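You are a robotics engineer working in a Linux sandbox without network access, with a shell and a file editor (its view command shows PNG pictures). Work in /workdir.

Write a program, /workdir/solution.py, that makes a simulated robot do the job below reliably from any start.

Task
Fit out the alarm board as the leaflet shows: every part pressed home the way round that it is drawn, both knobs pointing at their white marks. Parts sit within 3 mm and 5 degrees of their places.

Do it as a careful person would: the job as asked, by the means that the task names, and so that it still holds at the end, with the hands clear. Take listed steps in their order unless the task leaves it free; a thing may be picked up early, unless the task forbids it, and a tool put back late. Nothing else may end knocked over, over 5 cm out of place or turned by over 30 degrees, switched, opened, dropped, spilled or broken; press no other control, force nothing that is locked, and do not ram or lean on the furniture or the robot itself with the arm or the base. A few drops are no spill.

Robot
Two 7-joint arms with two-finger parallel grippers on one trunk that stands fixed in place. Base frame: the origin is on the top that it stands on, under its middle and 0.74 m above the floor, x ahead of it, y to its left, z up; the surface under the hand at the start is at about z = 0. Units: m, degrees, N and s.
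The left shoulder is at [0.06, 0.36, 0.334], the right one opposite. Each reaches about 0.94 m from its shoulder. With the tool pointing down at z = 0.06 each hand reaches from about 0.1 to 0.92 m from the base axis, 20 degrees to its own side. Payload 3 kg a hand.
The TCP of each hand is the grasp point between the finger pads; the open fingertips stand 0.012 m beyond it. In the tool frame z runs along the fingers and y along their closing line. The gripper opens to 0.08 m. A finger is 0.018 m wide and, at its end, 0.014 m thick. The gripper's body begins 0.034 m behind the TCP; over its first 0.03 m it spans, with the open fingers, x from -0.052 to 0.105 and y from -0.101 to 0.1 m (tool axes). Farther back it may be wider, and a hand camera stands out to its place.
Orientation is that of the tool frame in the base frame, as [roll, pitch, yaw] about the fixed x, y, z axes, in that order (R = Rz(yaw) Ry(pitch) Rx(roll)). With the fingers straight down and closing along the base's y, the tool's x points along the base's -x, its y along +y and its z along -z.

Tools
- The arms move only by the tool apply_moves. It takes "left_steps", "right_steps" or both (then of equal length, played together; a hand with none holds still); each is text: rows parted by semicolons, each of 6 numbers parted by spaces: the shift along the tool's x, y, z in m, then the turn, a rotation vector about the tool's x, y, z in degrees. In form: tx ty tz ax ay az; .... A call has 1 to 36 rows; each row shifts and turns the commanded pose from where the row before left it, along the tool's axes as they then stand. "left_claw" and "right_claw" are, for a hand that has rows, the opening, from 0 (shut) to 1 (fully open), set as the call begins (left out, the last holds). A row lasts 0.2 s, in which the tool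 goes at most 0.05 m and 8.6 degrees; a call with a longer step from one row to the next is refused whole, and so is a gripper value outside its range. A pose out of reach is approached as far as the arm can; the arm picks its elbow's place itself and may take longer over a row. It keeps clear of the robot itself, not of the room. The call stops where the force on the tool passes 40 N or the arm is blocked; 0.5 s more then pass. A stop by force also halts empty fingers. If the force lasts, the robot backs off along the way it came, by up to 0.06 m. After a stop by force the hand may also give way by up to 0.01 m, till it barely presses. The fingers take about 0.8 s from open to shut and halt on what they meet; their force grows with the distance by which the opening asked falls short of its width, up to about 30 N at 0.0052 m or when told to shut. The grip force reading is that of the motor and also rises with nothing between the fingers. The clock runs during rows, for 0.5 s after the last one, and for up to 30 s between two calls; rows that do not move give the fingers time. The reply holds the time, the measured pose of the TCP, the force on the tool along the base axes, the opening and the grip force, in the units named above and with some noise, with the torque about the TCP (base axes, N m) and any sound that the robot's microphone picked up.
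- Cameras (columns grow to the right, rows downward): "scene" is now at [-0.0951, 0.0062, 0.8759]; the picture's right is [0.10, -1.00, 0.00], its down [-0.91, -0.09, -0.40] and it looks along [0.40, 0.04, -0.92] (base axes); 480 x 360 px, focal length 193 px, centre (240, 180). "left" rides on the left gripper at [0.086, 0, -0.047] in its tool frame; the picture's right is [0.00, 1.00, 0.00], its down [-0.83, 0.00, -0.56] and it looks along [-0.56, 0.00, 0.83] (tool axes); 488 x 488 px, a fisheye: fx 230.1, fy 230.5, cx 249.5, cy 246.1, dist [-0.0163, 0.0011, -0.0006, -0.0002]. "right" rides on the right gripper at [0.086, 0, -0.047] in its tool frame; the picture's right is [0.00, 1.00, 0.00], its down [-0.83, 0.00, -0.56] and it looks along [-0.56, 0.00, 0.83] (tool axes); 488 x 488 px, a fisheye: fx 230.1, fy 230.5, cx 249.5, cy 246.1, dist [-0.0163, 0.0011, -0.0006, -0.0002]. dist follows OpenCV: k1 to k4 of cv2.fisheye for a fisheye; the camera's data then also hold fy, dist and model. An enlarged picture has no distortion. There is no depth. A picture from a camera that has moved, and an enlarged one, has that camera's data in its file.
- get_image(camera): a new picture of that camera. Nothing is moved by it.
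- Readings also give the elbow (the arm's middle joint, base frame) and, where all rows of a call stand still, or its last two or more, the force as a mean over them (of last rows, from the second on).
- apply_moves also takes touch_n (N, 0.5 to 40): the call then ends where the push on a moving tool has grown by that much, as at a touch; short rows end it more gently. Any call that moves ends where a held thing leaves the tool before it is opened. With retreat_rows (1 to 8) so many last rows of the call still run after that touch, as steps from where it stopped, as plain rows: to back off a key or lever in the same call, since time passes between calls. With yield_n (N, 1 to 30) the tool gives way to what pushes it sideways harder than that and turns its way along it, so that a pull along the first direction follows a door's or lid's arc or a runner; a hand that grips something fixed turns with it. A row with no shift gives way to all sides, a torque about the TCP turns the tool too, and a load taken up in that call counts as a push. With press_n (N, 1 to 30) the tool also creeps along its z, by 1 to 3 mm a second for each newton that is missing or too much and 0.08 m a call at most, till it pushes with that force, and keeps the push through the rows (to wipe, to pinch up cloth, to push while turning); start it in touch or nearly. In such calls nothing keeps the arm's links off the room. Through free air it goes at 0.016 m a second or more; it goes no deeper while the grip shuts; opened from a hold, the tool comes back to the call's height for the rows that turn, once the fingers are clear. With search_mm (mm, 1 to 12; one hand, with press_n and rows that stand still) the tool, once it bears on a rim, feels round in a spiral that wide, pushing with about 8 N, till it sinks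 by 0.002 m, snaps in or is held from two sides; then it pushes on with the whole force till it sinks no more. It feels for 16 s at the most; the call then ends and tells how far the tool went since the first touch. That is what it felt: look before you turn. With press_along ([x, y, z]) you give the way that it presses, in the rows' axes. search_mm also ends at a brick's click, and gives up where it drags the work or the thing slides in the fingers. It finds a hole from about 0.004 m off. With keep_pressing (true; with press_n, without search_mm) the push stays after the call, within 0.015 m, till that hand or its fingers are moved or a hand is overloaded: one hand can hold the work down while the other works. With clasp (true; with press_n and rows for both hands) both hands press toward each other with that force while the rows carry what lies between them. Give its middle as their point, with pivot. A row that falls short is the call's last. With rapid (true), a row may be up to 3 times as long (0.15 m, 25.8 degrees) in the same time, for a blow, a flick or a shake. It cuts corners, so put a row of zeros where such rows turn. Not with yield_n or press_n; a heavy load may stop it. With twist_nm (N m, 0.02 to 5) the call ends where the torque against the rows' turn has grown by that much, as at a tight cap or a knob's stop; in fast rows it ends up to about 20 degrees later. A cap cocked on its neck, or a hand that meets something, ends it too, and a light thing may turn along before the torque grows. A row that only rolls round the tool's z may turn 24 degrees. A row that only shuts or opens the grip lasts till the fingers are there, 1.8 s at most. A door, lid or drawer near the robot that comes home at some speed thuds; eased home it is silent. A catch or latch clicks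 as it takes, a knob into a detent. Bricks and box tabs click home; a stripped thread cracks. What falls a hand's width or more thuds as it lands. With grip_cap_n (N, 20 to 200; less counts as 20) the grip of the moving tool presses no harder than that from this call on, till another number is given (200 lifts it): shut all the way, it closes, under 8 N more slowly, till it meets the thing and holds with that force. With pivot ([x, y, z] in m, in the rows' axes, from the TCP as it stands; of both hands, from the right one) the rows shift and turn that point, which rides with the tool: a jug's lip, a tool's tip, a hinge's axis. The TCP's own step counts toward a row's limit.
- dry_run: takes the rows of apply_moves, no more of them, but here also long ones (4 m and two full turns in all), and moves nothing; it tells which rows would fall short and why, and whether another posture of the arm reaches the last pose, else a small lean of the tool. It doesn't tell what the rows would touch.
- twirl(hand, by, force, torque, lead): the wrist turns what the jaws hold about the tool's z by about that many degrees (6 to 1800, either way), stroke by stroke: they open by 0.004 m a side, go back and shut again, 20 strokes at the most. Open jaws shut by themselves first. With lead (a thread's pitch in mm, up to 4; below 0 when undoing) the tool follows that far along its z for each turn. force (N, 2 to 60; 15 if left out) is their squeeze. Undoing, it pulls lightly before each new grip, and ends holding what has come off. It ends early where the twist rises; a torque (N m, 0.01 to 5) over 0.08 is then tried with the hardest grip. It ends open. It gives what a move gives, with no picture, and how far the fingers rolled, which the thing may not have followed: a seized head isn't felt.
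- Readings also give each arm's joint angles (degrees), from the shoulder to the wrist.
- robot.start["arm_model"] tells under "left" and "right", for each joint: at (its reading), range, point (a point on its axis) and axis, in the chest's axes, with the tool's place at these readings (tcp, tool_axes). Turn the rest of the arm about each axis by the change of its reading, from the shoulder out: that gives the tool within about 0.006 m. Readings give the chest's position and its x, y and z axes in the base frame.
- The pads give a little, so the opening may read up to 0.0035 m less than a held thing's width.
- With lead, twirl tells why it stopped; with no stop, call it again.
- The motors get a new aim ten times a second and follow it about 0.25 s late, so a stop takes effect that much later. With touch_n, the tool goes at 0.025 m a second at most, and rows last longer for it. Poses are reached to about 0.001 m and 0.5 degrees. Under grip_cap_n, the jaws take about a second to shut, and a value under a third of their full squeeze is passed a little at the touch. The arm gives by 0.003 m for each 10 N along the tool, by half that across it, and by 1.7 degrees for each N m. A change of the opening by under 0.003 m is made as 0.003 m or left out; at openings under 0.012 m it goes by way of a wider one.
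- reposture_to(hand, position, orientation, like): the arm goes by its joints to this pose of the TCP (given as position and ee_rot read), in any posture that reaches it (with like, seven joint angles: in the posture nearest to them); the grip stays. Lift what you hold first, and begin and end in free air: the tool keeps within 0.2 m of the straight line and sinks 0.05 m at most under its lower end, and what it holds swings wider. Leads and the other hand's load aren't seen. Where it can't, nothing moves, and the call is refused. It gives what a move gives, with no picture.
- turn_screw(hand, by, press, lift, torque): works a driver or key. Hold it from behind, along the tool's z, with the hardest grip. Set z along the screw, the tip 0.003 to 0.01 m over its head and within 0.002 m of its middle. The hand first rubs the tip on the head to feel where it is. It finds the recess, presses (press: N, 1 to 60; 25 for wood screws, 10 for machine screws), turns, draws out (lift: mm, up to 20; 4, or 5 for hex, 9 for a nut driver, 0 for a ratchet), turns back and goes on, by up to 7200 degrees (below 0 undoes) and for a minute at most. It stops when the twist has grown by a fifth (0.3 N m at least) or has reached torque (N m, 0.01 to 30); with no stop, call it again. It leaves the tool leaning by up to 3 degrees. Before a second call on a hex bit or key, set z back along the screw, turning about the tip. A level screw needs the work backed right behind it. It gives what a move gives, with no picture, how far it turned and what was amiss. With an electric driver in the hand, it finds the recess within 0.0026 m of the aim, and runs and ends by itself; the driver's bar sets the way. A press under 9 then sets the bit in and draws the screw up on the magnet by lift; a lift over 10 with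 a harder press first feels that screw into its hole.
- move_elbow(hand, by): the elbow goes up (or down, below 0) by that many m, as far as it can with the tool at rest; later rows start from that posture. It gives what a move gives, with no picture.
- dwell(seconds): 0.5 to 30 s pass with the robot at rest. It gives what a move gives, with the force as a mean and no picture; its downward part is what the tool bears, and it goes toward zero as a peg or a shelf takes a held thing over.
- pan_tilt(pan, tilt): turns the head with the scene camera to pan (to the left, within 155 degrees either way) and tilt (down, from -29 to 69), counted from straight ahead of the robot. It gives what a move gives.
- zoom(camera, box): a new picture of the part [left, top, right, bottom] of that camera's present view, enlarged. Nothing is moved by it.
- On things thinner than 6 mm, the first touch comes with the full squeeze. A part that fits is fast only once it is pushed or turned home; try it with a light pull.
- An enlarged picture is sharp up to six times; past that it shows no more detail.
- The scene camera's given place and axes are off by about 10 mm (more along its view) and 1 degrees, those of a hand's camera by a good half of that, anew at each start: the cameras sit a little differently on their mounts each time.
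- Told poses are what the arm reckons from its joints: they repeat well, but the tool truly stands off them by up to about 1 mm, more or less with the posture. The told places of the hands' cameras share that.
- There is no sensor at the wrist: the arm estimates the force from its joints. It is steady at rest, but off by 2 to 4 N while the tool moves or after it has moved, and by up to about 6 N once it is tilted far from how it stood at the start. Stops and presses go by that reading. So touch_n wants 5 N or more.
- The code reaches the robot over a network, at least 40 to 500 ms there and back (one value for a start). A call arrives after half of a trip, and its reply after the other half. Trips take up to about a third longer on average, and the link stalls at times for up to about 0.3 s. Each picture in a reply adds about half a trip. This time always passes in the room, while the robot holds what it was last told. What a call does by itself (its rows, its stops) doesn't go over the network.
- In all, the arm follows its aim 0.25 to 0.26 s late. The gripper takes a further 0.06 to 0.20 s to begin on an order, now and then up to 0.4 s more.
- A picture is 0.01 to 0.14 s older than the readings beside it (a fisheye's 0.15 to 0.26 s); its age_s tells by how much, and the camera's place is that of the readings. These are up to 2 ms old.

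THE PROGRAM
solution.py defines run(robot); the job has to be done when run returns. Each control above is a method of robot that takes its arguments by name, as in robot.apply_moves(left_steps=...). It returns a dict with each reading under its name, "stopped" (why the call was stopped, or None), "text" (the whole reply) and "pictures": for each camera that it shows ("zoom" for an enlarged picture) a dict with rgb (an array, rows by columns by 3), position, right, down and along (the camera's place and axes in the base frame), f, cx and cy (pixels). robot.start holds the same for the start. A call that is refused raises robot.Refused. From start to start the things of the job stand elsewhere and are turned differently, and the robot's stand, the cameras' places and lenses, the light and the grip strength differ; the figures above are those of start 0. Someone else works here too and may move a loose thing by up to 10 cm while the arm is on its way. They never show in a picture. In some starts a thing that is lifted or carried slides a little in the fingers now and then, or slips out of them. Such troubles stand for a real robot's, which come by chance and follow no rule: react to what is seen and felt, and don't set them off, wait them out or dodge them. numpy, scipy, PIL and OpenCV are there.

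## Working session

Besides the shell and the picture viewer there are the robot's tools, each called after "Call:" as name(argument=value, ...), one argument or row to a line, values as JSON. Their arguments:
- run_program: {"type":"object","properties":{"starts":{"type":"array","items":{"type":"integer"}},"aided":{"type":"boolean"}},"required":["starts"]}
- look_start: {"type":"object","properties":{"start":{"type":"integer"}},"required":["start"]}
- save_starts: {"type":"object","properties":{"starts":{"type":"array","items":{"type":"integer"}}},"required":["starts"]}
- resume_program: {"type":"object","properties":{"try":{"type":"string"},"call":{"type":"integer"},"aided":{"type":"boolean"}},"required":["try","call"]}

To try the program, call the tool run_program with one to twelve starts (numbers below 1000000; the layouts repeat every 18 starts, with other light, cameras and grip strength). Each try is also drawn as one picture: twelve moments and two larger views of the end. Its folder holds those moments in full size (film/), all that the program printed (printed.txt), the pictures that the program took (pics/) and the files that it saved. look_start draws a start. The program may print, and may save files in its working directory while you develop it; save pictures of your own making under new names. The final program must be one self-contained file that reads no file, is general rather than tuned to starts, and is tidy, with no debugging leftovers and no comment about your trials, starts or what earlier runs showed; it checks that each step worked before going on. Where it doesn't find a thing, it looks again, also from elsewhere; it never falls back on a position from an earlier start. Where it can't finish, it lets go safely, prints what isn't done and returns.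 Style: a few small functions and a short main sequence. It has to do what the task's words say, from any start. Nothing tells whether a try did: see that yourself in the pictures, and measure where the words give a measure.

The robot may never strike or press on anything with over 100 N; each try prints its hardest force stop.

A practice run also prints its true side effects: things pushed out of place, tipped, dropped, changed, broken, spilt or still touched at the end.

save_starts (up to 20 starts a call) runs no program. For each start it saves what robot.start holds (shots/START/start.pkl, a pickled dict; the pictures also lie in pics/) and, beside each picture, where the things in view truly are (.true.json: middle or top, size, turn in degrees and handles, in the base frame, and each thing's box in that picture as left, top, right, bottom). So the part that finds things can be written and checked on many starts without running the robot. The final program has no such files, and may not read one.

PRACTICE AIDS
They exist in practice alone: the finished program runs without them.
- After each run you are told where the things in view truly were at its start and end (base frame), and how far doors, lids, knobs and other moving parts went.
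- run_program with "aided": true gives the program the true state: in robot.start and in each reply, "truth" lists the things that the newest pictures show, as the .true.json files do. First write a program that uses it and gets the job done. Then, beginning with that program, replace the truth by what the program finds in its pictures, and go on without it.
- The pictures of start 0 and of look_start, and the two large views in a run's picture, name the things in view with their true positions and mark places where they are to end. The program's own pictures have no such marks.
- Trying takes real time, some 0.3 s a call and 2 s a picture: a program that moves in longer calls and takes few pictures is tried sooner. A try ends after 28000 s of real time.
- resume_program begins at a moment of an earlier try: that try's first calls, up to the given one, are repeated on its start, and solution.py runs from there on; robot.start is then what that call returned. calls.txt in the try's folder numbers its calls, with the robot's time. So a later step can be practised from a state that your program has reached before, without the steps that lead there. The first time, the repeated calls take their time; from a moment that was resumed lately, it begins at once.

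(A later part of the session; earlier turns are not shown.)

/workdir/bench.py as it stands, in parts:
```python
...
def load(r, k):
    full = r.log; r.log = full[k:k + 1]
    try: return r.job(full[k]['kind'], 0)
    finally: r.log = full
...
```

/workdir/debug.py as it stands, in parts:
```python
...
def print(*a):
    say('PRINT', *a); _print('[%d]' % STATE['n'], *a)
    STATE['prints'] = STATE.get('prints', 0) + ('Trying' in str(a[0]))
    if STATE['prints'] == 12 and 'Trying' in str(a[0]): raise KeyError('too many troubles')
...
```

View /workdir/runs/027_start100/film.png

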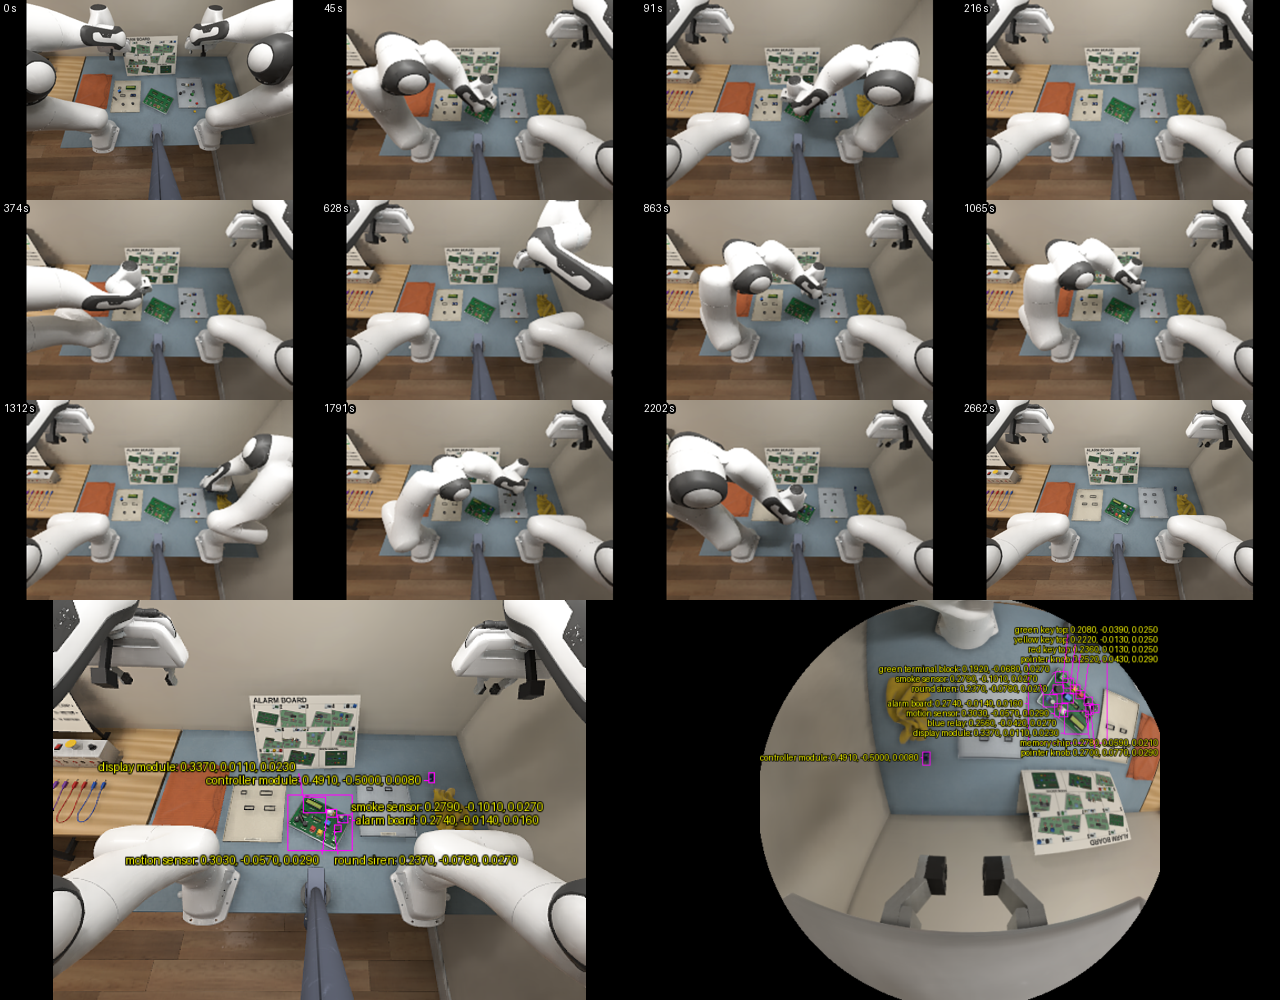

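```bash
cd /workdir && awk '{printf "%s:%d:%s ", $1, $2, substr($4,1,3)} END{print ""}' runs/027_start100/calls.txt | cut -d' ' -f73-330 | fold -w 220; ls runs/027_start100/pics | head -150 | tr '\n' ' '; cat mont.py; cat debug.py
```

```text
73:151:rep 74:153:rep 75:155:rep 76:157:rep 77:159:rep 78:160:dwe 79:161:zoo 80:164:rep 81:166:rep 82:168:dwe 83:168:zoo 84:174:app 85:176:rep 86:179:rep 87:181:rep 88:184:rep 89:185:dwe 90:186:zoo 91:188:app 92:190:app 
93:191:app 94:194:app 95:195:dwe 96:195:zoo 97:198:rep 98:201:rep 99:203:rep 100:205:rep 101:207:rep 102:208:rep 103:210:rep 104:210:zoo 105:211:zoo 106:214:zoo 107:214:zoo 108:215:zoo 109:216:zoo 110:216:zoo 111:217:zoo
 112:218:zoo 113:218:zoo 114:237:app 115:239:rep 116:240:rep 117:242:rep 118:244:rep 119:245:dwe 120:246:zoo 121:249:rep 122:252:rep 123:253:dwe 124:254:zoo 125:259:app 126:261:rep 127:263:rep 128:264:rep 129:266:rep 130
:267:zoo 131:267:zoo 132:270:zoo 133:271:zoo 134:271:zoo 135:272:zoo 136:273:zoo 137:273:zoo 138:274:zoo 139:275:zoo 140:292:rep 141:294:rep 142:296:rep 143:298:rep 144:299:dwe 145:300:zoo 146:303:rep 147:306:rep 148:308
:rep 149:310:dwe 150:310:zoo 151:317:rep 152:319:rep 153:321:rep 154:323:rep 155:323:zoo 156:324:zoo 157:327:zoo 158:327:zoo 159:328:zoo 160:329:zoo 161:329:zoo 162:330:zoo 163:331:zoo 164:331:zoo 165:349:rep 166:350:rep
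 167:352:rep 168:354:rep 169:356:dwe 170:356:zoo 171:360:rep 172:362:rep 173:365:rep 174:366:dwe 175:367:zoo 176:373:rep 177:375:rep 178:378:rep 179:380:rep 180:380:zoo 181:381:zoo 182:384:zoo 183:385:zoo 184:385:zoo 185
:386:zoo 186:387:zoo 187:387:zoo 188:388:zoo 189:389:zoo 190:408:rep 191:409:rep 192:411:rep 193:413:rep 194:415:dwe 195:415:zoo 196:418:rep 197:420:rep 198:422:rep 199:424:dwe 200:424:zoo 201:429:app 202:431:rep 203:433
:rep 204:435:rep 205:438:rep 206:438:zoo 207:439:zoo 208:441:zoo 209:442:zoo 210:443:zoo 211:443:zoo 212:444:zoo 213:445:zoo 214:446:zoo 215:446:zoo 216:465:rep 217:467:rep 218:469:rep 219:471:rep 220:472:dwe 221:472:zoo
 222:476:rep 223:478:rep 224:480:dwe 225:480:zoo 226:485:app 227:487:rep 228:489:rep 229:491:rep 230:492:rep 231:493:zoo 232:494:zoo 233:497:zoo 234:497:zoo 235:498:zoo 236:499:zoo 237:499:zoo 238:500:zoo 239:501:zoo 240
:501:zoo 241:522:rep 242:523:rep 243:525:rep 244:527:rep 245:529:dwe 246:529:zoo 247:532:rep 248:535:rep 249:536:dwe 250:537:zoo 251:541:app 252:544:rep 253:545:rep 254:547:rep 255:549:rep 256:549:zoo 257:550:zoo 258:553
:zoo 259:553:zoo 260:554:zoo 261:555:zoo 262:555:zoo 263:556:zoo 264:557:zoo 265:557:zoo 266:575:rep 267:576:rep 268:578:rep 269:580:rep 270:581:dwe 271:582:zoo 272:585:rep 273:587:rep 274:588:dwe 275:589:zoo 276:594:app
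 277:596:rep 278:598:rep 279:599:rep 280:601:rep 281:601:zoo 282:602:zoo 283:605:zoo 284:606:zoo 285:606:zoo 286:607:zoo 287:608:zoo 288:608:zoo 289:609:zoo 290:610:zoo 291:628:rep 292:629:rep 293:631:rep 294:633:rep 295
:635:dwe 296:635:zoo 297:638:rep 298:641:rep 299:642:dwe 300:643:zoo 301:647:app 302:649:rep 303:651:rep 304:653:rep 305:655:rep 306:655:zoo 307:656:zoo 308:658:zoo 309:659:zoo 310:660:zoo 311:660:zoo 312:661:zoo 313:662
:zoo 314:662:zoo 315:663:zoo 316:680:rep 317:682:rep 318:684:rep 319:686:rep 320:687:dwe 321:688:zoo 322:691:rep 323:693:rep 324:695:dwe 325:695:zoo 326:700:app 327:702:rep 328:704:rep 329:706:rep 330:707:rep
000_left.json 000_left.png 000_right.json 000_right.png 000_scene.json 000_scene.png 010_scene.json 010_scene.png 011_zoom.json 011_zoom.png 012_zoom.json 012_zoom.png 019_zoom.json 019_zoom.png 023_zoom.json 023_zoom.png 029_zoom.json 029_zoom.png 033_zoom.json 033_zoom.png 040_zoom.json 040_zoom.png 052_zoom.json 052_zoom.png 057_zoom.json 057_zoom.png 064_zoom.json 064_zoom.png 068_zoom.json 068_zoom.png 074_zoom.json 074_zoom.png 080_zoom.json 080_zoom.png 081_zoom.json 081_zoom.png 083_zoom.json 083_zoom.png 084_zoom.json 084_zoom.png 085_zoom.json 085_zoom.png 086_zoom.json 086_zoom.png 087_zoom.json 087_zoom.png 088_zoom.json 088_zoom.png 090_zoom.json 090_zoom.png 091_zoom.json 091_zoom.png 092_zoom.json 092_zoom.png 1009_zoom.json 1009_zoom.png 1014_zoom.json 1014_zoom.png 1018_zoom.json 1018_zoom.png 101_zoom.json 101_zoom.png 1024_zoom.json 1024_zoom.png 1028_zoom.json 1028_zoom.png 1030_zoom.json 1030_zoom.png 1033_zoom.json 1033_zoom.png 1035_zoom.json 1035_zoom.png 1045_zoom.json 1045_zoom.png 1056_zoom.json 1056_zoom.png 105_zoom.json 105_zoom.png 1061_zoom.json 1061_zoom.png 1066_zoom.json 1066_zoom.png 1072_zoom.json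 1072_zoom.png 1075_zoom.json 1075_zoom.png 1077_zoom.json 1077_zoom.png 1080_zoom.json 1080_zoom.png 1082_zoom.json 1082_zoom.png 1090_zoom.json 1090_zoom.png 1094_zoom.json 1094_zoom.png 1102_zoom.json 1102_zoom.png 1109_zoom.json 1109_zoom.png 1115_zoom.json 1115_zoom.png 1119_zoom.json 1119_zoom.png 1121_zoom.json 1121_zoom.png 1124_zoom.json 1124_zoom.png 1126_zoom.json 1126_zoom.png 1134_zoom.json 1134_zoom.png 1146_zoom.json 1146_zoom.png 114_zoom.json 114_zoom.png 1150_zoom.json 1150_zoom.png 1155_zoom.json 1155_zoom.png 1161_zoom.json 1161_zoom.png 1166_zoom.json 1166_zoom.png 1168_zoom.json 1168_zoom.png 1171_zoom.json 1171_zoom.png 1173_zoom.json 1173_zoom.png 1181_zoom.json 1181_zoom.png 1186_zoom.json 1186_zoom.png 1189_zoom.json 1189_zoom.png 1193_zoom.json 1193_zoom.png 1199_zoom.json 1199_zoom.png 1205_zoom.json 1205_zoom.png 1207_zoom.json 1207_zoom.png 1210_zoom.json 1210_zoom.png 1212_zoom.json 1212_zoom.png 121_zoom.json 121_zoom.png import sys, cv2, numpy as np
def mont(ims, cols, scale=1.0, labels=None):
    ims=[cv2.resize(i,None,fx=scale,fy=scale,interpolation=cv2.INTER_CUBIC if scale>1 else cv2.INTER_AREA) if scale!=1 else i for i in ims]
    h=max(i.shape[0] for i in ims); w=max(i.shape[1] for i in ims)
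    rows=(len(ims)+cols-1)//cols
    out=np.zeros((rows*h,cols*w,3),np.uint8)
    for k,i in enumerate(ims):
        if i.ndim==2: i=np.dstack([i]*3)
        out[k//cols*h:k//cols*h+i.shape[0],k%cols*w:k%cols*w+i.shape[1]]=i
        if labels: cv2.putText(out,str(labels[k]),(k%cols*w+3,k//cols*h+13),0,0.45,(0,255,255),1)
    return out
if __name__=='__main__':
    out,cols,scale,rot=sys.argv[1],int(sys.argv[2]),float(sys.argv[3]),int(sys.argv[4])
    ims=[np.ascontiguousarray(np.rot90(cv2.imread(f),rot)) for f in sys.argv[5:]]
    cv2.imwrite(out,mont(ims,cols,scale,[f.split('/')[-1] for f in sys.argv[5:]]))
# ---- development only
import re, pickle, time, traceback
np.set_printoptions(precision=1, suppress=True, linewidth=200)
LOG = []; TRUTH = {}; STATE = {'robot': None, 'n': 0, 'job': None}; LINES = []
def say(*a):
    r = STATE.get('last') or {}
    LINES.append(re.sub(r'np\.[a-z0-9]+\(([^)]*)\)', r'\1', '[%d] ' % STATE['n'] + ' '.join(str(x) for x in a)).replace('array(', '').replace('\'', '').replace('  ', ' ')); open('trace.txt', 'w').write('\n'.join(LINES) + '\n')
_print = print
def print(*a):
    say('PRINT', *a); _print('[%d]' % STATE['n'], *a)
    STATE['prints'] = STATE.get('prints', 0) + ('Trying' in str(a[0]))
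    if STATE['prints'] == 12 and 'Trying' in str(a[0]): raise KeyError('too many troubles')
def fmt(T): return '%s%s' % (T[:3, 3] * 1e3, np.degrees(rotvec(T)))
class Spy:
    def __init__(s, robot): s.r = robot; s.start = robot.start; s.Refused = robot.Refused
    def __getattr__(s, name):
        def call(**k):
            STATE['n'] += 1
            try: r = getattr(s.r, name)(**k)
            except s.Refused as e: say('  REFUSED', name, str(e)[:200], k.get('position')); raise
            if 'clock' in r: STATE['last'] = r
            if r.get('stopped') or r.get('heard') or 'press_n' in k or 'touch_n' in k or 'short' in r['text'][:300]:
                h = 'left' if 'left_steps' in k or k.get('hand') == 'left' else 'right'
                say('  ', name, {a: b for a, b in k.items() if a in ('press_n', 'touch_n', 'search_mm')}, 'z %.1f' % (r[h + '_position'][2] * 1e3), 'F', r[h + '_contact_force'], r.get('heard') or '', str(r.get('stopped') or '')[:130])
            t = r.get('truth'); t = t.get('things', []) if isinstance(t, dict) else t or []
            for x in t: TRUTH[x['name']] = x
            if name == 'zoom': STATE['pic'] = dict(r['pictures']['zoom'], truth=t, call=STATE['n'])
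            return r
        return call
def snapshot(job):
    return dict(fixtures=[job.world.fixtures.get(s) for s in (LEAFLET, BOARD, *TRAYS)], parts=[(p.pose, p.plugged) for p in job.world.parts],
                arms=[(a.correction, a.table_colour, a.joints, a.pose, a.width, a.part and job.world.parts.index(a.part), a.held) for a in job.arms],
                active=job.active and job.arms.index(job.active))
def wrap(name, after=None):
    f = globals()[name]
    def g(*a, **k):
        t = time.process_time(); n0 = len(LOG)
        if STATE['job'] and name in ('settle', 'check_hold', 'choose_grasp', 'choose_seat', 'choose_rest', 'is_home', 'find_parts'):
            LOG.append(dict(kind=name, call=STATE['n'], part=next((STATE['job'].world.parts.index(x) for x in a if isinstance(x, Part)), None), state=snapshot(STATE['job'])))
        try: r = f(*a, **k)
        except Trouble as e: say(name, 'TROUBLE', e); raise
        if after: say(name, after(r, *a), '%.0fs' % (time.process_time() - t))
        return r
    globals()[name] = g
_pic = Arm.picture
def _picture(s, point, radius):
    before = s.pose.copy(); v = _pic(s, point, radius); p = STATE['pic']
    LOG.append(dict(kind='picture', side=s.side, png=cv2.imencode('.png', p['rgb'])[1], pic={k: x for k, x in p.items() if k != 'rgb'}, depth=v.f / v.scale, tool=v.tool, width=s.width, correction=s.correction, colour=s.table_colour, point=point, radius=radius, before=before, call=STATE['n']))
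    return v
Arm.picture = _picture
_hp = Head.picture
def _head(s, points, zoom):
    v = _hp(s, points, zoom)
    LOG.append(dict(kind='scene', jpg=cv2.imencode('.jpg', v.raw.astype(np.uint8)[..., ::-1], [cv2.IMWRITE_JPEG_QUALITY, 97, cv2.IMWRITE_JPEG_SAMPLING_FACTOR, cv2.IMWRITE_JPEG_SAMPLING_FACTOR_444])[1], f=v.f, middle=v.middle, pose=v.pose, colour=s.table_colour, zoom=zoom, call=STATE['n']))
    return v
Head.picture = _head
_fit = fit; SHARES = []
def fit(*a, **k):
    r = _fit(*a, **k); SHARES.append(int(r[1] * 100)); return r
def shares(n=12):
    out = SHARES[-n:]; SHARES.clear(); return out
_arrive = Arm.arrive
def _arr(s, target, **k):
    try: _arrive(s, target, **k)
    finally:
        e = inverse(target) @ s.pose
        if np.linalg.norm(e[:3, 3]) > 0.0005 or angle(e) > 0.5: say('   arrive off', fmt(e), np.degrees(s.joints).round())
Arm.arrive = _arr
wrap('sight_board', lambda r, v, g: (shares(), r is not None and fmt(inverse(g) @ r)))
wrap('calibrate_hand', lambda r, job, arm: (arm.side, fmt(arm.correction), fmt(job.world.fixtures[BOARD])))
wrap('overview', lambda r, job: (shares(), [fmt(job.world.fixtures[s]) for s in (LEAFLET, BOARD, *TRAYS)], 'walls', np.argmax(job.world.ground[:, 1100] > 1) - 300, np.argmin(job.world.ground[500] > 1) - 1100))
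wrap('find_parts', lambda r, w, v, parts: (shares(0)[:0], ' '.join('%s%s' % (p.name[:3], 'None' if p.pose is None else (p.middle * 1e3).round().astype(int)) for p in parts)))
wrap('refit', lambda r, w, s, v, b: ('board' if s is BOARD else 'tray', shares(), r is not None and fmt(r)))
wrap('settle', lambda r, w, p, v: (p.name, r, shares(), p.middle * 1e3, 'up', p.pose[2, :3].round(2).tolist(), 'yaw %.1f' % np.degrees(np.arctan2(p.pose[1, 0], p.pose[0, 0]))))
wrap('choose_drag', lambda r, job, p: r and (r[0].side, np.degrees(r[1]).round(), r[2][:3, 3] * 1e3, 'slant %.0f' % slant(r[2]), r[3][:3, 3] * 1e3))
wrap('choose_grasp', lambda r, job, p: r and (r[0].side, 'q', np.degrees(r[1]).round(), 'tip', (r[2] @ [0, 0, .012, 1])[:3] * 1e3, 'in-part %.0f' % slant(r[2]), 'world %.0f' % slant(p.pose @ r[2]), 'w %.1f' % (r[3] * 1e3)))
wrap('take_hold', lambda r, job, p, *a: (shares(), 'width %.1f' % (r.width * 1e3)))
wrap('check_hold', lambda r, job, arm, *a: (r, shares(), fmt(arm.held @ inverse(LOG[-2]['state']['arms'][job.arms.index(arm)][6])), 'w %.1f' % (arm.width * 1e3)))
wrap('choose_seat', lambda r, job, arm: r and (np.degrees(r[0]).round(), r[1]))
_lu = line_up
def line_up(*a):
    STATE['home'] = _lu(*a); return STATE['home']
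_press = Arm.press
def _pr(s, f, **k):
    r = _press(s, f, **k)
    if STATE.get('home') is not None: say('   pressed', s.part.snapped, s.part.name, 'tool-home', fmt(inverse(STATE['home']) @ s.pose), 'F', np.array(STATE['last'][s.side + '_contact_force']) @ s.pose[:3, :3], 'w %.1f' % (s.width * 1e3))
    return r
Arm.press = _pr
wrap('choose_rest', lambda r, job, arm: (np.degrees(r[0]).round(), r[1][:3, 3] * 1e3, 'slant %.0f' % slant(r[1]), 'up %.0f' % slant(r[1] @ arm.held @ DOWN)))
wrap('is_home', lambda r, w, p, v: (p.name, r, shares(), np.array(w.misfit(p)) * [1e3, 1e3, 1, 1]))
_advance = advance
def advance(job, part):
    STATE['home'] = None; say('=====', part.name); return _advance(job, part)
_init = Job.__init__
def _job(s, robot): STATE['job'] = s; _init(s, robot)
Job.__init__ = _job
_run = run
def run(robot):
    t = time.time()
    try: _run(Spy(robot))
    except Exception: say(traceback.format_exc()); _print(traceback.format_exc()[-500:])
    finally:
        job = STATE['job']
            b = TRUTH['alarm board']; B = shift(*b['centre'][:2]) @ turn('z', b['yaw'])
            say('truth', [(n[:8], (apply(inverse(B), x['centre']) * 1e3).round().astype(int).tolist(), (x.get('yaw', 0) - b['yaw'] + 180) % 360 - 180) for n, x in TRUTH.items() if 'key' in n or 'siren' in n or 'relay' in n])
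        pickle.dump(dict(log=LOG, truth=TRUTH, start={k: v for k, v in robot.start.items() if k != 'truth'}, ground=cv2.imencode('.png', (job.world.ground * 1000).astype(np.uint16))[1]), open('log.pkl', 'wb'))
```

```bash
cd /workdir && P=runs/027_start100/pics; ls $P | grep png | sort -n | head -70 | tr '\n' ' '; python3 mont.py tmp/o.png 4 0.5 0 $(ls $P | grep png | sort -n | sed -n '27,31p;42,44p;55,58p' | sed "s#^#$P/#")
```

```text
000_left.png 000_right.png 000_scene.png 010_scene.png 011_zoom.png 012_zoom.png 019_zoom.png 023_zoom.png 029_zoom.png 033_zoom.png 040_zoom.png 052_zoom.png 057_zoom.png 064_zoom.png 068_zoom.png 074_zoom.png 080_zoom.png 081_zoom.png 083_zoom.png 084_zoom.png 085_zoom.png 086_zoom.png 087_zoom.png 088_zoom.png 090_zoom.png 091_zoom.png 092_zoom.png 101_zoom.png 105_zoom.png 114_zoom.png 121_zoom.png 130_zoom.png 131_zoom.png 132_zoom.png 133_zoom.png 134_zoom.png 135_zoom.png 137_zoom.png 138_zoom.png 139_zoom.png 140_zoom.png 148_zoom.png 153_zoom.png 160_zoom.png 161_zoom.png 162_zoom.png 163_zoom.png 164_zoom.png 165_zoom.png 166_zoom.png 167_zoom.png 168_zoom.png 169_zoom.png 176_zoom.png 182_zoom.png 187_zoom.png 188_zoom.png 189_zoom.png 191_zoom.png 192_zoom.png 193_zoom.png 194_zoom.png 195_zoom.png 196_zoom.png 197_zoom.png 204_zoom.png 209_zoom.png 215_zoom.png 216_zoom.png 217_zoom.png 
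```

View /workdir/tmp/o.png

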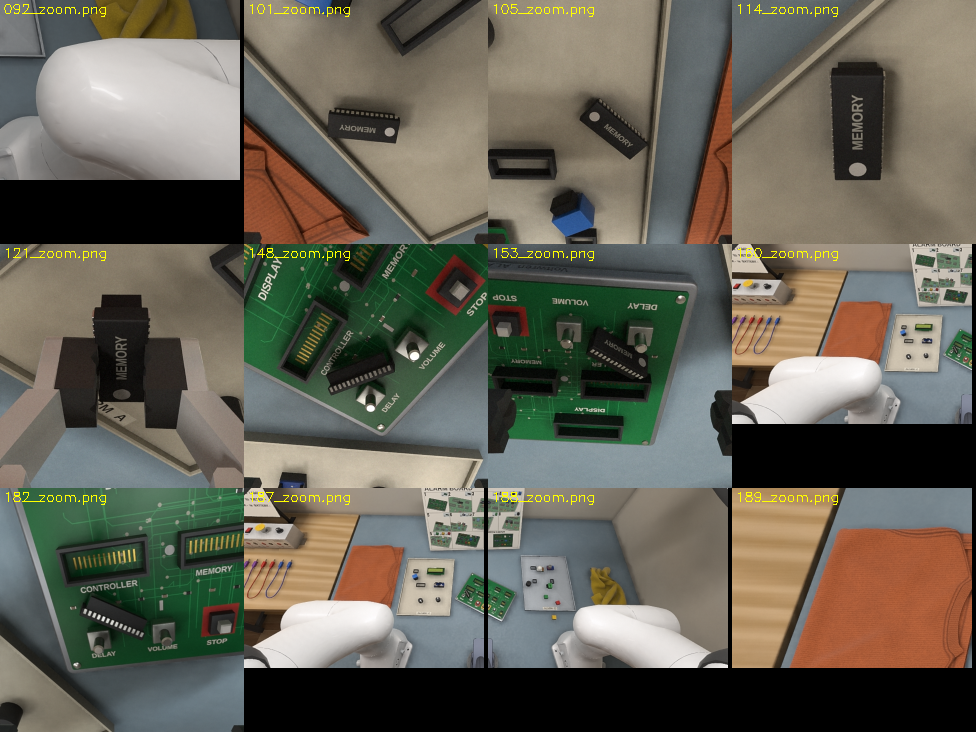

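```bash
cd /workdir && cat src/look.py
```

```text
from arm import *
from search import *
# ---------------------------------------------------------------- finding things

SIDES = np.r_[np.eye(3), -np.eye(3)]
FLIPS = np.c_[np.zeros((24, 3)), Rotation.create_group("O").as_rotvec()]
SLANTS = unit(np.array([up for up in itertools.product((-1.0, 0.0, 1.0), repeat=3) if 0 < np.abs(up).sum() < 3]))


class Head:
    """The scene camera."""

    def __init__(self, robot):
        robot.pan_tilt(pan=0, tilt=62)
        self.robot, self.correction, self.calibrated = robot, np.eye(4), False
        self.whole = View(robot.get_image(camera="scene")["pictures"]["scene"], 1.0)
        self.table_colour = self.whole.colour_at(grid((0.14, 0), (0.05, 0.2), 0.01))

    def picture(self, points, zoom):
        """A view of the area that some points span, pieced together from enlarged pictures."""
        size = self.whole.size
        pixels, tile = self.whole.correct(self.correction).pixels(points).clip(0, size), size // zoom
        counts = np.ceil(np.ptp(pixels, axis=0) / tile).astype(int)
        corner = np.clip((pixels.min(0) + pixels.max(0) - counts * tile) / 2, 0, size - counts * tile).astype(int)
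        tiles = [[enlarge(self.robot, "scene", np.r_[corner + tile * (i, j), corner + tile * (i + 1, j + 1)])
                  for i in range(counts[0])] for j in range(counts[1])]
        rgb = np.vstack([np.hstack([picture["rgb"] for picture in row]) for row in tiles])
        return View({**tiles[0][0], "rgb": rgb}, 0.95).correct(self.correction).balance(self.table_colour)


def map_ground(world, view):
    """Finds the bare table, the walls at its far and right edges, and the cloths on it."""
    spots = grid(CORNER + CELLS * MM / 2, CELLS * MM / 2 - MM, 2 * MM)
    pixels, size = view.pixels(spots), tuple(CELLS // 2)
    masks = (view.shows(pixels) & (view.resembles(pixels, COLOURS.index(name)) > 0.5) for name in ("table", "cloth"))
    table, cloth = (np.uint8(broad(mask.reshape(size), 3)) for mask in masks)
    far, (right, left) = np.flatnonzero(table.sum(1) > 100)[-1], np.flatnonzero(table.sum(0) > 60)[[0, -1]]
    heights = np.where(cloth, np.minimum(0.014 + MM * cv2.distanceTransform(cloth, cv2.DIST_L2, 3), 0.035), 0)
    heights[:, left + 20:], heights[far - 5:], heights[:, :right + 5] = 0.035, 2, 2
    world.ground = heights.astype(np.float32).repeat(2, 0).repeat(2, 1)
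    world.bare = spots[cv2.erode(table, np.ones((9, 9))).ravel() > 0][::20]


def find_fixtures(world, view):
    """Finds the leaflet, the board and the trays."""
    for shape in (LEAFLET, BOARD, *TRAYS):
        if shape is LEAFLET:
            spots, yaws = grid((0.62, 0), (0.2, 0.45), 0.012), range(-120, -59, 5)
        else:
            spots, yaws = grid((0.36, 0), (0.26, 0.6), 0.012), None
        found = search(shape, [view], spots, [10, 10, 4, 0.3, 0.3, 5], yaws=yaws, most=2500)
        if not found or found[0][1] < 0.3:
            raise Trouble("the leaflet, the board or a tray is not to be seen")
        pose = found[0][0]
        if shape is not LEAFLET:
            poses = [pose, pose @ turn("z", 180)] + ([world.fixtures[shape]] if shape in world.fixtures else [])
            fits = [fit(shape, pose, [view], [8, 8, 5, 0.3, 0.3, 3], blurs=(8, 5, 3, 2)) for pose in poses]
            pose = max(fits, key=lambda pair: pair[1] + match(shape, pair[0][None], [view])[0])[0]
        world.fixtures[shape] = level(pose)
        view.discount(shape, world.fixtures[shape])


def overview(job):
    """Finds the large things with the scene camera."""
    job.use(None)
    view = job.head.picture(grid((0.45, 0), (0.45, 0.9), 0.15), 2)
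    map_ground(job.world, view)
    find_fixtures(job.world, view)


def refit(world, shape, views, blurs):
    """Fits the board or a tray anew, near where it was. Gives its pose in these views, or None."""
    pose, share = fit(shape, world.fixtures[shape], views, [3, 3, 1, 0.3, 0.3, 1], world.things(without=shape), blurs)
    if share > 0.5:
        world.fixtures[shape] = level(pose)
        return pose


def floor_spots(terrain, middle, reach, step):
    """Spots on the table, the trays and the board."""
    spots = grid(middle, reach, step)
    spots[:, 2] = terrain.height(spots, -8)
    return spots[spots[:, 2] < 0.015]


def glimpses(part, view, spots, others):
    """Places where a view may show a part: how much speaks for each, how well its colours agree, and the pose."""
    shape = part.shape
    for ups, keep in (([UP], 4), (SIDES[SIDES[:, 2] < 1], 5)):
        for pose, _ in search(shape, [view], spots, [3, 3, 3, 15, 15, 15], ups, most=600, keep=keep):
            pose, share = fit(shape, pose, [view], [2, 2, 2, 8, 8, 8], others, (2, 1, 1))
            score = match(shape, pose[None], [view])[0]
            doubt = sum(np.linalg.norm(apply(pose, shape.centre) - spot) < 0.015 for spot in part.mirages)
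            if score * share > 0.22 and doubt < 2:
                weight = score * share * evidence(shape, pose, [view], others) * shape.radius ** 2
                yield min(weight, 3.1e-5) if doubt else weight, score, pose


def find_parts(world, view, parts):
    """Looks for parts all over a view. The clearest are taken first, so that nothing is taken for two parts."""
    for part in parts:
        part.pose = None
    others = world.things()
    for shape, pose in others:
        view.discount(shape, pose, *((0.3, False) if shape is BOARD or shape in TRAYS else ()))
    spots = floor_spots(world.terrain(), (0.39, 0), (0.31, 0.75), 4 * MM)
    spots = spots[view.shows(view.pixels(spots))]
    for least in (9e-5, 3e-5):
        found = [(*row, shape) for shape, part in {part.shape: part for part in parts if part.pose is None}.items()
                 for row in glimpses(part, view, spots, others) if row[0] > least]
        for _, score, pose, shape in sorted(found, key=lambda row: -row[0]):
            part = next((part for part in parts if part.shape is shape and part.pose is None), None)
            if part and match(shape, pose[None], [view])[0] > 0.85 * score:
                part.pose = pose
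                view.discount(shape, pose)


def survey(job):
    """Finds everything anew with the scene camera."""
    overview(job)
    world = job.world
    view = job.head.picture(grid((0.33, 0), (0.28, 0.6), 0.04), 6)
    for shape in (BOARD, *TRAYS):
        refit(world, shape, [view], (6, 4, 2, 1.5, 1))
    find_parts(world, view, [part for part in world.parts if part.plugged is None])


def hunt(job, part):
    """Looks for a part with the hands' cameras: first where it was last, on the board and behind the shoulders."""
    world = job.world
    hidden = [[0.15, -0.36, 0], [0.15, 0.36, 0]]
    likely = np.array(hidden if part.lost_at is None else [part.lost_at, world.fixtures[BOARD][:3, 3]])
    spots = floor_spots(world.terrain(), (0.36, 0), (0.24, 0.64), 0.16)
    for spot in [*likely, *sorted(spots, key=lambda spot: np.linalg.norm(likely - spot, axis=1).min())]:
        with contextlib.suppress(Trouble):
            view = look(job, spot * [1, 1, 0], 0.14, 0.26)
            find_parts(world, view, [other for other in world.parts if other.pose is None])
        if part.pose is not None:
            return
    part.pose, part.mirages = world.seats(part)[0], []  # it may be in its socket


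def look(job, point, radius, away, earlier=(), arms=None):
    """Brings a hand's camera about that far away from a point, on another side than in earlier views, for a view."""
    tools, costs = [], []
    for lean, sight, farther in itertools.product((0, -20, 20, -40), (10, 30, 45), (1, 1.25, 1.6)):
        spot = job.arms[0].camera[:3, 3] + farther * away * turn("y", -sight)[:3, 2]
        for yaw in range(0, 360, 24):
            tools.append(shift(*point) @ turn("z", yaw) @ turn("y", lean) @ DOWN @ shift(*-spot))
            costs.append(abs(lean) / 60 + abs(sight - lean - 32) / 30 + 2 * (farther - 1))
    tools, costs, terrain = np.array(tools), np.array(costs), job.world.terrain()
    sights = unit((tools @ job.arms[0].camera)[:, :3, 3] - point)
    for view in earlier:
        costs += 4 * np.exp(-np.sum((sights - unit(view.pose[:3, 3] - point)) ** 2, 1) / 0.35)
    costs += 60 * terrain.height(point + np.linspace(0.02, 0.07, 6)[:, None, None] * sights, 4).clip(max=0.04).mean(0)
    near, far = terrain.clearance(tools, np.r_[HAND_POINTS, finger_points(0.08)], (25, 45))
    costs += np.where(near < 0.02, np.inf, far < 0.025)
    for _, arm, _, joints in job.choices(arms or job.arms, tools, costs, terrain, Arm.reach)[:3]:
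        job.use(arm)
        if arm.width < 0.07:
            arm.grip(0.08)
        with contextlib.suppress(NoWay):
            arm.travel(joints, terrain)
            return arm.picture(point, radius)
    raise Trouble("no camera gets near enough")


def neighbouring(shape, pose, views, terrain):
    """A pose, and others near it and with any side up at which the colours speak for a shape."""
    spots = floor_spots(terrain, apply(pose, shape.centre)[:2], 0.021, 3 * MM)
    return [pose] + [guess for guess, _ in search(shape, views, spots, [3, 3, 3, 15, 15, 15], SLANTS, most=100)]


def flipped(shape, pose, views, others):
    """The likeliest of the poses in which the body of a shape stays where it is, but is turned over or round."""
    body = shift(*(shape.solids[0][1].min(0) + shape.solids[0][1].max(0)) / 2)
    guesses = [pose @ body @ twist(flip) @ inverse(body) for flip in FLIPS]
    return sorted(guesses, key=lambda guess: -evidence(shape, guess, views, others))[:8]


def settle(world, part, views):
    """Finds exactly how a part lies in close views of it. Tells whether it is there."""
    shape, others, terrain = part.shape, world.things(without=part), world.terrain(without=part)
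    pose, rated = part.pose, []
    for guess_from, setting in ((neighbouring, terrain), (neighbouring, terrain), (flipped, others)):
        for guess in guess_from(shape, pose, views, setting):
            pose, share = fit(shape, guess, views, [3, 3, 3, 10, 10, 10], others, (2.5, 1.5, 0.8, 0.4, 0.3))
            corners = apply(pose, shape.corners)
            share *= (corners[:, 2] - terrain.height(corners, -4).clip(max=0.014)).min() > -3 * MM
            rating = share + evidence(shape, pose, views, others)
            merit = rating + crispness(shape, pose, views, others) + 0.05 * pose[2, 2]
            rated.append((merit, share > 0.5 and rating > 0.8, pose))
        _, found, pose = max(rated, key=lambda row: row[0])
    if found:
        world.put(part, pose)
    return found


def examine(job, part):
    """Looks closely at a part and its surroundings from two sides, and from a third if need be."""
    world, views = job.world, []
    part.mirages.append(part.middle)
    while len(views) < 2 or not settle(world, part, views):
        if len(views) == 3:
            part.plugged = None
            raise Trouble(f"the {part.name} is not where it was")
        views.append(look(job, part.middle, part.shape.radius + 0.04, 0.14, views))
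        for shape in (BOARD, *TRAYS) if len(views) == 2 else ():
            beside = (np.abs(apply(inverse(world.fixtures[shape]), part.middle)) < shape.corners.max(0) + 0.04).all()
            if beside and refit(world, shape, views, (3, 2, 1, 0.5)) is None and part.plugged is not None:
                raise Trouble("the board is not where it was")
    part.mirages.pop()
    for other in world.parts:
        loose = other is not part and other.pose is not None and other.plugged is None
        if loose and np.linalg.norm(other.middle - part.middle) < 0.06:
            settle(world, other, views)
    return views


# ---------------------------------------------------------------- calibration

def sight_board(view, guess):
    """The board's pose in a view of a camera that may sit some way off its told place."""
    poses = [polish(BOARD, guess, [view], [8, 8, 8, 1, 1, 2])[0]]
    poses += [pose for pose, _ in search(BOARD, [view], grid(guess[:2, 3], 0.048, 0.008), [7, 7, 8, 1, 1, 5], keep=2)]
    fits = [fit(BOARD, pose, [view], [5, 5, 8, 2, 2, 3], blurs=(4, 3, 2, 1, 0.5, 0.3)) for pose in poses]
    pose, share = max(fits, key=lambda pair: pair[1])
    return pose if share > 0.55 else None


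def hand_eye(sightings, board):
    """The camera's correction and the board's pose that agree best with (view, points on the board, their pixels)."""
    def poses(x):
        return twist(x[:6]), board @ twist([x[6], x[7], 0, 0, 0, x[8]])

    def misses(x):
        correction, pose = poses(x)
        return np.concatenate([x[:6] / 0.03] + [(view.correct(correction).pixels(apply(pose, points)) - pixels).ravel()
                                                / view.scale / MM for view, points, pixels in sightings])
    result = least_squares(misses, np.zeros(9), loss="soft_l1", f_scale=0.5)
    if result.fun.std() > 0.8:
        raise Trouble("the views of the board do not agree")
    return poses(result.x)


def calibrate_hand(job, arm):
    """Finds where a hand's camera sits from views of the board."""
    world, views, sightings = job.world, [], []
    marks = grid((0, 0), (0.09, 0.045), 0.045, 0.02)
    for x, y in ((0, 0), (0.04, 0), (-0.04, 0), (0, 0.02), (0, -0.02)):
        radius, away = (0.08, 0.15) if views else (0.14, 0.24)
        view = look(job, apply(world.fixtures[BOARD], [x, y, 0.02]), radius, away, views[1:], [arm])
        if not views:
            arm.table_colour = view.colour_at(world.bare)
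            view.balance(arm.table_colour)
        views.append(view)
        pose = sight_board(view, world.fixtures[BOARD])
        if pose is not None:
            pixels = view.pixels(apply(pose, marks))
            sightings.append((view, marks[view.shows(pixels)], pixels[view.shows(pixels)]))
            arm.correction, world.fixtures[BOARD] = hand_eye(sightings, level(pose))
    if len(sightings) < 4:
        raise Trouble("the board is not seen well")


def calibrate_head(job):
    """Finds where the scene camera sits from the board as the hands have seen it."""
    job.use(None)
    board = job.world.fixtures[BOARD]
    pose = sight_board(job.head.picture(grid(board[:2, 3], 0.14, 0.14), 6), board)
    if pose is None:
        raise Trouble("the board is not where it was")
    job.head.correction, job.head.calibrated = board @ inverse(pose) @ job.head.correction, True
```

```bash
cd /workdir && python3 - <<'E'
import re
for s in (109,108):
    L=[l.split() for l in open(f'runs/027_start{s}/calls.txt')]
    # surveys = runs of >=8 zooms
    out=[];k=0
    while k<len(L):
        j=k
        while j<len(L) and L[j][3]=='zoom': j+=1
        if j-k>=8: out.append((L[k][0],L[k][1]))
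        k=max(j,k+1)
    print(s,out)
import json,glob
P='runs/027_start109/pics/'
fs=sorted(glob.glob(P+'*zoom.json'),key=lambda f:int(f.split('/')[-1].split('_')[0]))
o=[]
for f in fs:
    d=json.load(open(f)); p=d['position']
    o.append(f.split('/')[-1].split('_')[0]+('S' if p[2]>0.7 else ''))
print(' '.join(o))
E
```

```text
109 [('66', '104.5'), ('229', '366.2'), ('478', '754.6'), ('998', '1541.8'), ('1036', '1592.5'), ('1071', '1636.9'), ('1109', '1688.3')]
108 [('64', '101.6'), ('101', '171.4'), ('182', '293.0'), ('339', '525.7')]
012S 013S 019 026 031 039 045 056 060 066 070 076 082S 083S 085S 086S 087S 088S 089S 090S 091S 092S 093S 102 108 114 121 127 130 133 135 146 151 157 162 168 174 176 179 181 191 197 202 208 218 224 236 249 256 264S 265S 266S 267S 268S 269S 270S 271S 272S 273S 283 295 308 314 317 329 334 347 353 361 369 374 387 393 397 400 403 405 413 418 423 430 436 440 442 445 447 456 461 466 470 477 482 484 487 489 497 504 509 514 520 525S 526S 527S 529S 530S 531S 532S 533S 534S 535S 541 546 550 557 565 574 579 591 597 603 611 617 628 634 640 649 653 658 664 669 671 674 676 685 690 695 699 705 709 711 714 716 725 730 735 741 747 751 762 767 772 778 783 785 788 790 799 805 811 819 825 829 831 834 836 845 854 857 863 869 873 882 887 898 904 907 909 912 914 922 928 933 937 945 949 954 960 966 971 973 976 978 986 997 1002 1008 1014 1019 1021 1024 1026 1035 1040 1045 1050 1059S 1060S 1061S 1062S 1063S 1064S 1065S 1066S 1067S 1068S 1075 1080 1089 1098S 1099S 1100S 1101S 1102S 1103S 1104S 1105S 1106S 1107S 1114 1119 1124 1133S 1134S 1135S 1136S 1137S 1138S 1139S 1140S 1141S 1142S 1149 1155 1163 1172S 1173S 1174S 1175S 1176S 1177S 1178S 1179S 1180S 1181S 1188 1193 1216 1221 1229 1235 1240 1242 1245 1247 1255 1260 1266 1273 1278
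```

```bash
cd /workdir && P=runs/027_start109/pics; python3 mont.py tmp/o.png 5 0.5 0 $(for n in 1035 1040 1045 1050 1075 1080 1089 1114 1119 1124 1149 1155 1163 1188 1193 1216 1221 1229 1235 1240; do echo $P/${n}_zoom.png; done);  awk '{printf "%s:%d:%s ", $1, $2, substr($4,1,3)} END{print ""}' runs/027_start109/calls.txt | cut -d' ' -f965-1170 | fold -w 220
```

```text
965:1492:dwe 966:1492:zoo 967:1493:app 968:1495:app 969:1498:app 970:1499:app 971:1500:app 972:1502:app 973:1503:dwe 974:1503:zoo 975:1505:app 976:1507:rep 977:1509:rep 978:1510:dwe 979:1510:zoo 980:1513:rep 981:1516:rep
 982:1518:rep 983:1519:dwe 984:1519:zoo 985:1523:app 986:1525:rep 987:1528:rep 988:1529:dwe 989:1529:zoo 990:1530:app 991:1532:app 992:1534:app 993:1535:app 994:1537:rep 995:1539:rep 996:1540:rep 997:1541:rep 998:1541:zo
o 999:1542:zoo 1000:1544:zoo 1001:1544:zoo 1002:1544:zoo 1003:1544:zoo 1004:1544:zoo 1005:1544:zoo 1006:1544:zoo 1007:1544:zoo 1008:1548:app 1009:1549:rep 1010:1551:rep 1011:1552:rep 1012:1554:rep 1013:1555:dwe 1014:1555
:zoo 1015:1558:rep 1016:1560:rep 1017:1562:rep 1018:1563:dwe 1019:1563:zoo 1020:1567:app 1021:1570:rep 1022:1572:rep 1023:1574:rep 1024:1576:rep 1025:1578:rep 1026:1579:dwe 1027:1579:zoo 1028:1581:app 1029:1583:app 1030:
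1585:app 1031:1586:app 1032:1587:rep 1033:1589:rep 1034:1590:rep 1035:1592:rep 1036:1592:zoo 1037:1592:zoo 1038:1594:zoo 1039:1594:zoo 1040:1594:zoo 1041:1594:zoo 1042:1595:zoo 1043:1595:zoo 1044:1595:zoo 1045:1595:zoo 1
046:1598:app 1047:1600:rep 1048:1601:rep 1049:1603:rep 1050:1604:rep 1051:1606:dwe 1052:1606:zoo 1053:1608:rep 1054:1611:rep 1055:1613:rep 1056:1614:dwe 1057:1614:zoo 1058:1618:app 1059:1621:rep 1060:1623:rep 1061:1624:d
we 1062:1624:zoo 1063:1625:app 1064:1628:app 1065:1629:app 1066:1630:app 1067:1632:rep 1068:1634:rep 1069:1635:rep 1070:1636:rep 1071:1636:zoo 1072:1637:zoo 1073:1639:zoo 1074:1639:zoo 1075:1639:zoo 1076:1639:zoo 1077:16
39:zoo 1078:1639:zoo 1079:1640:zoo 1080:1640:zoo 1081:1643:app 1082:1644:rep 1083:1646:rep 1084:1647:rep 1085:1649:rep 1086:1650:dwe 1087:1650:zoo 1088:1653:rep 1089:1655:rep 1090:1657:rep 1091:1658:dwe 1092:1658:zoo 109
3:1663:app 1094:1666:rep 1095:1668:rep 1096:1670:rep 1097:1672:rep 1098:1674:rep 1099:1675:dwe 1100:1675:zoo 1101:1676:app 1102:1679:app 1103:1680:app 1104:1681:app 1105:1683:rep 1106:1685:rep 1107:1686:rep 1108:1688:rep
 1109:1688:zoo 1110:1688:zoo 1111:1690:zoo 1112:1690:zoo 1113:1690:zoo 1114:1690:zoo 1115:1691:zoo 1116:1691:zoo 1117:1691:zoo 1118:1691:zoo 1119:1694:app 1120:1696:rep 1121:1697:rep 1122:1699:rep 1123:1700:rep 1124:1701
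:dwe 1125:1702:zoo 1126:1704:rep 1127:1707:rep 1128:1709:rep 1129:1710:dwe 1130:1710:zoo 1131:1718:rep 1132:1720:rep 1133:1721:rep 1134:1723:rep 1135:1724:app 1136:1726:rep 1137:1727:rep 1138:1729:rep 1139:1732:app 1140:
1734:app 1141:1740:app 1142:1742:app 1143:1744:rep 1144:1745:rep 1145:1746:rep 1146:1748:rep 1147:1749:rep 1148:1751:rep 1149:1752:rep 1150:1754:rep 1151:1755:dwe 1152:1755:zoo 1153:1758:rep 1154:1760:rep 1155:1762:rep 1
156:1763:dwe 1157:1763:zoo 1158:1770:app 1159:1771:rep 1160:1774:rep 1161:1776:rep 1162:1778:rep 1163:1780:rep 1164:1781:dwe 1165:1781:zoo 1166:1782:app 1167:1785:app 1168:1786:app 1169:1788:app 1170:1789:dwe
```

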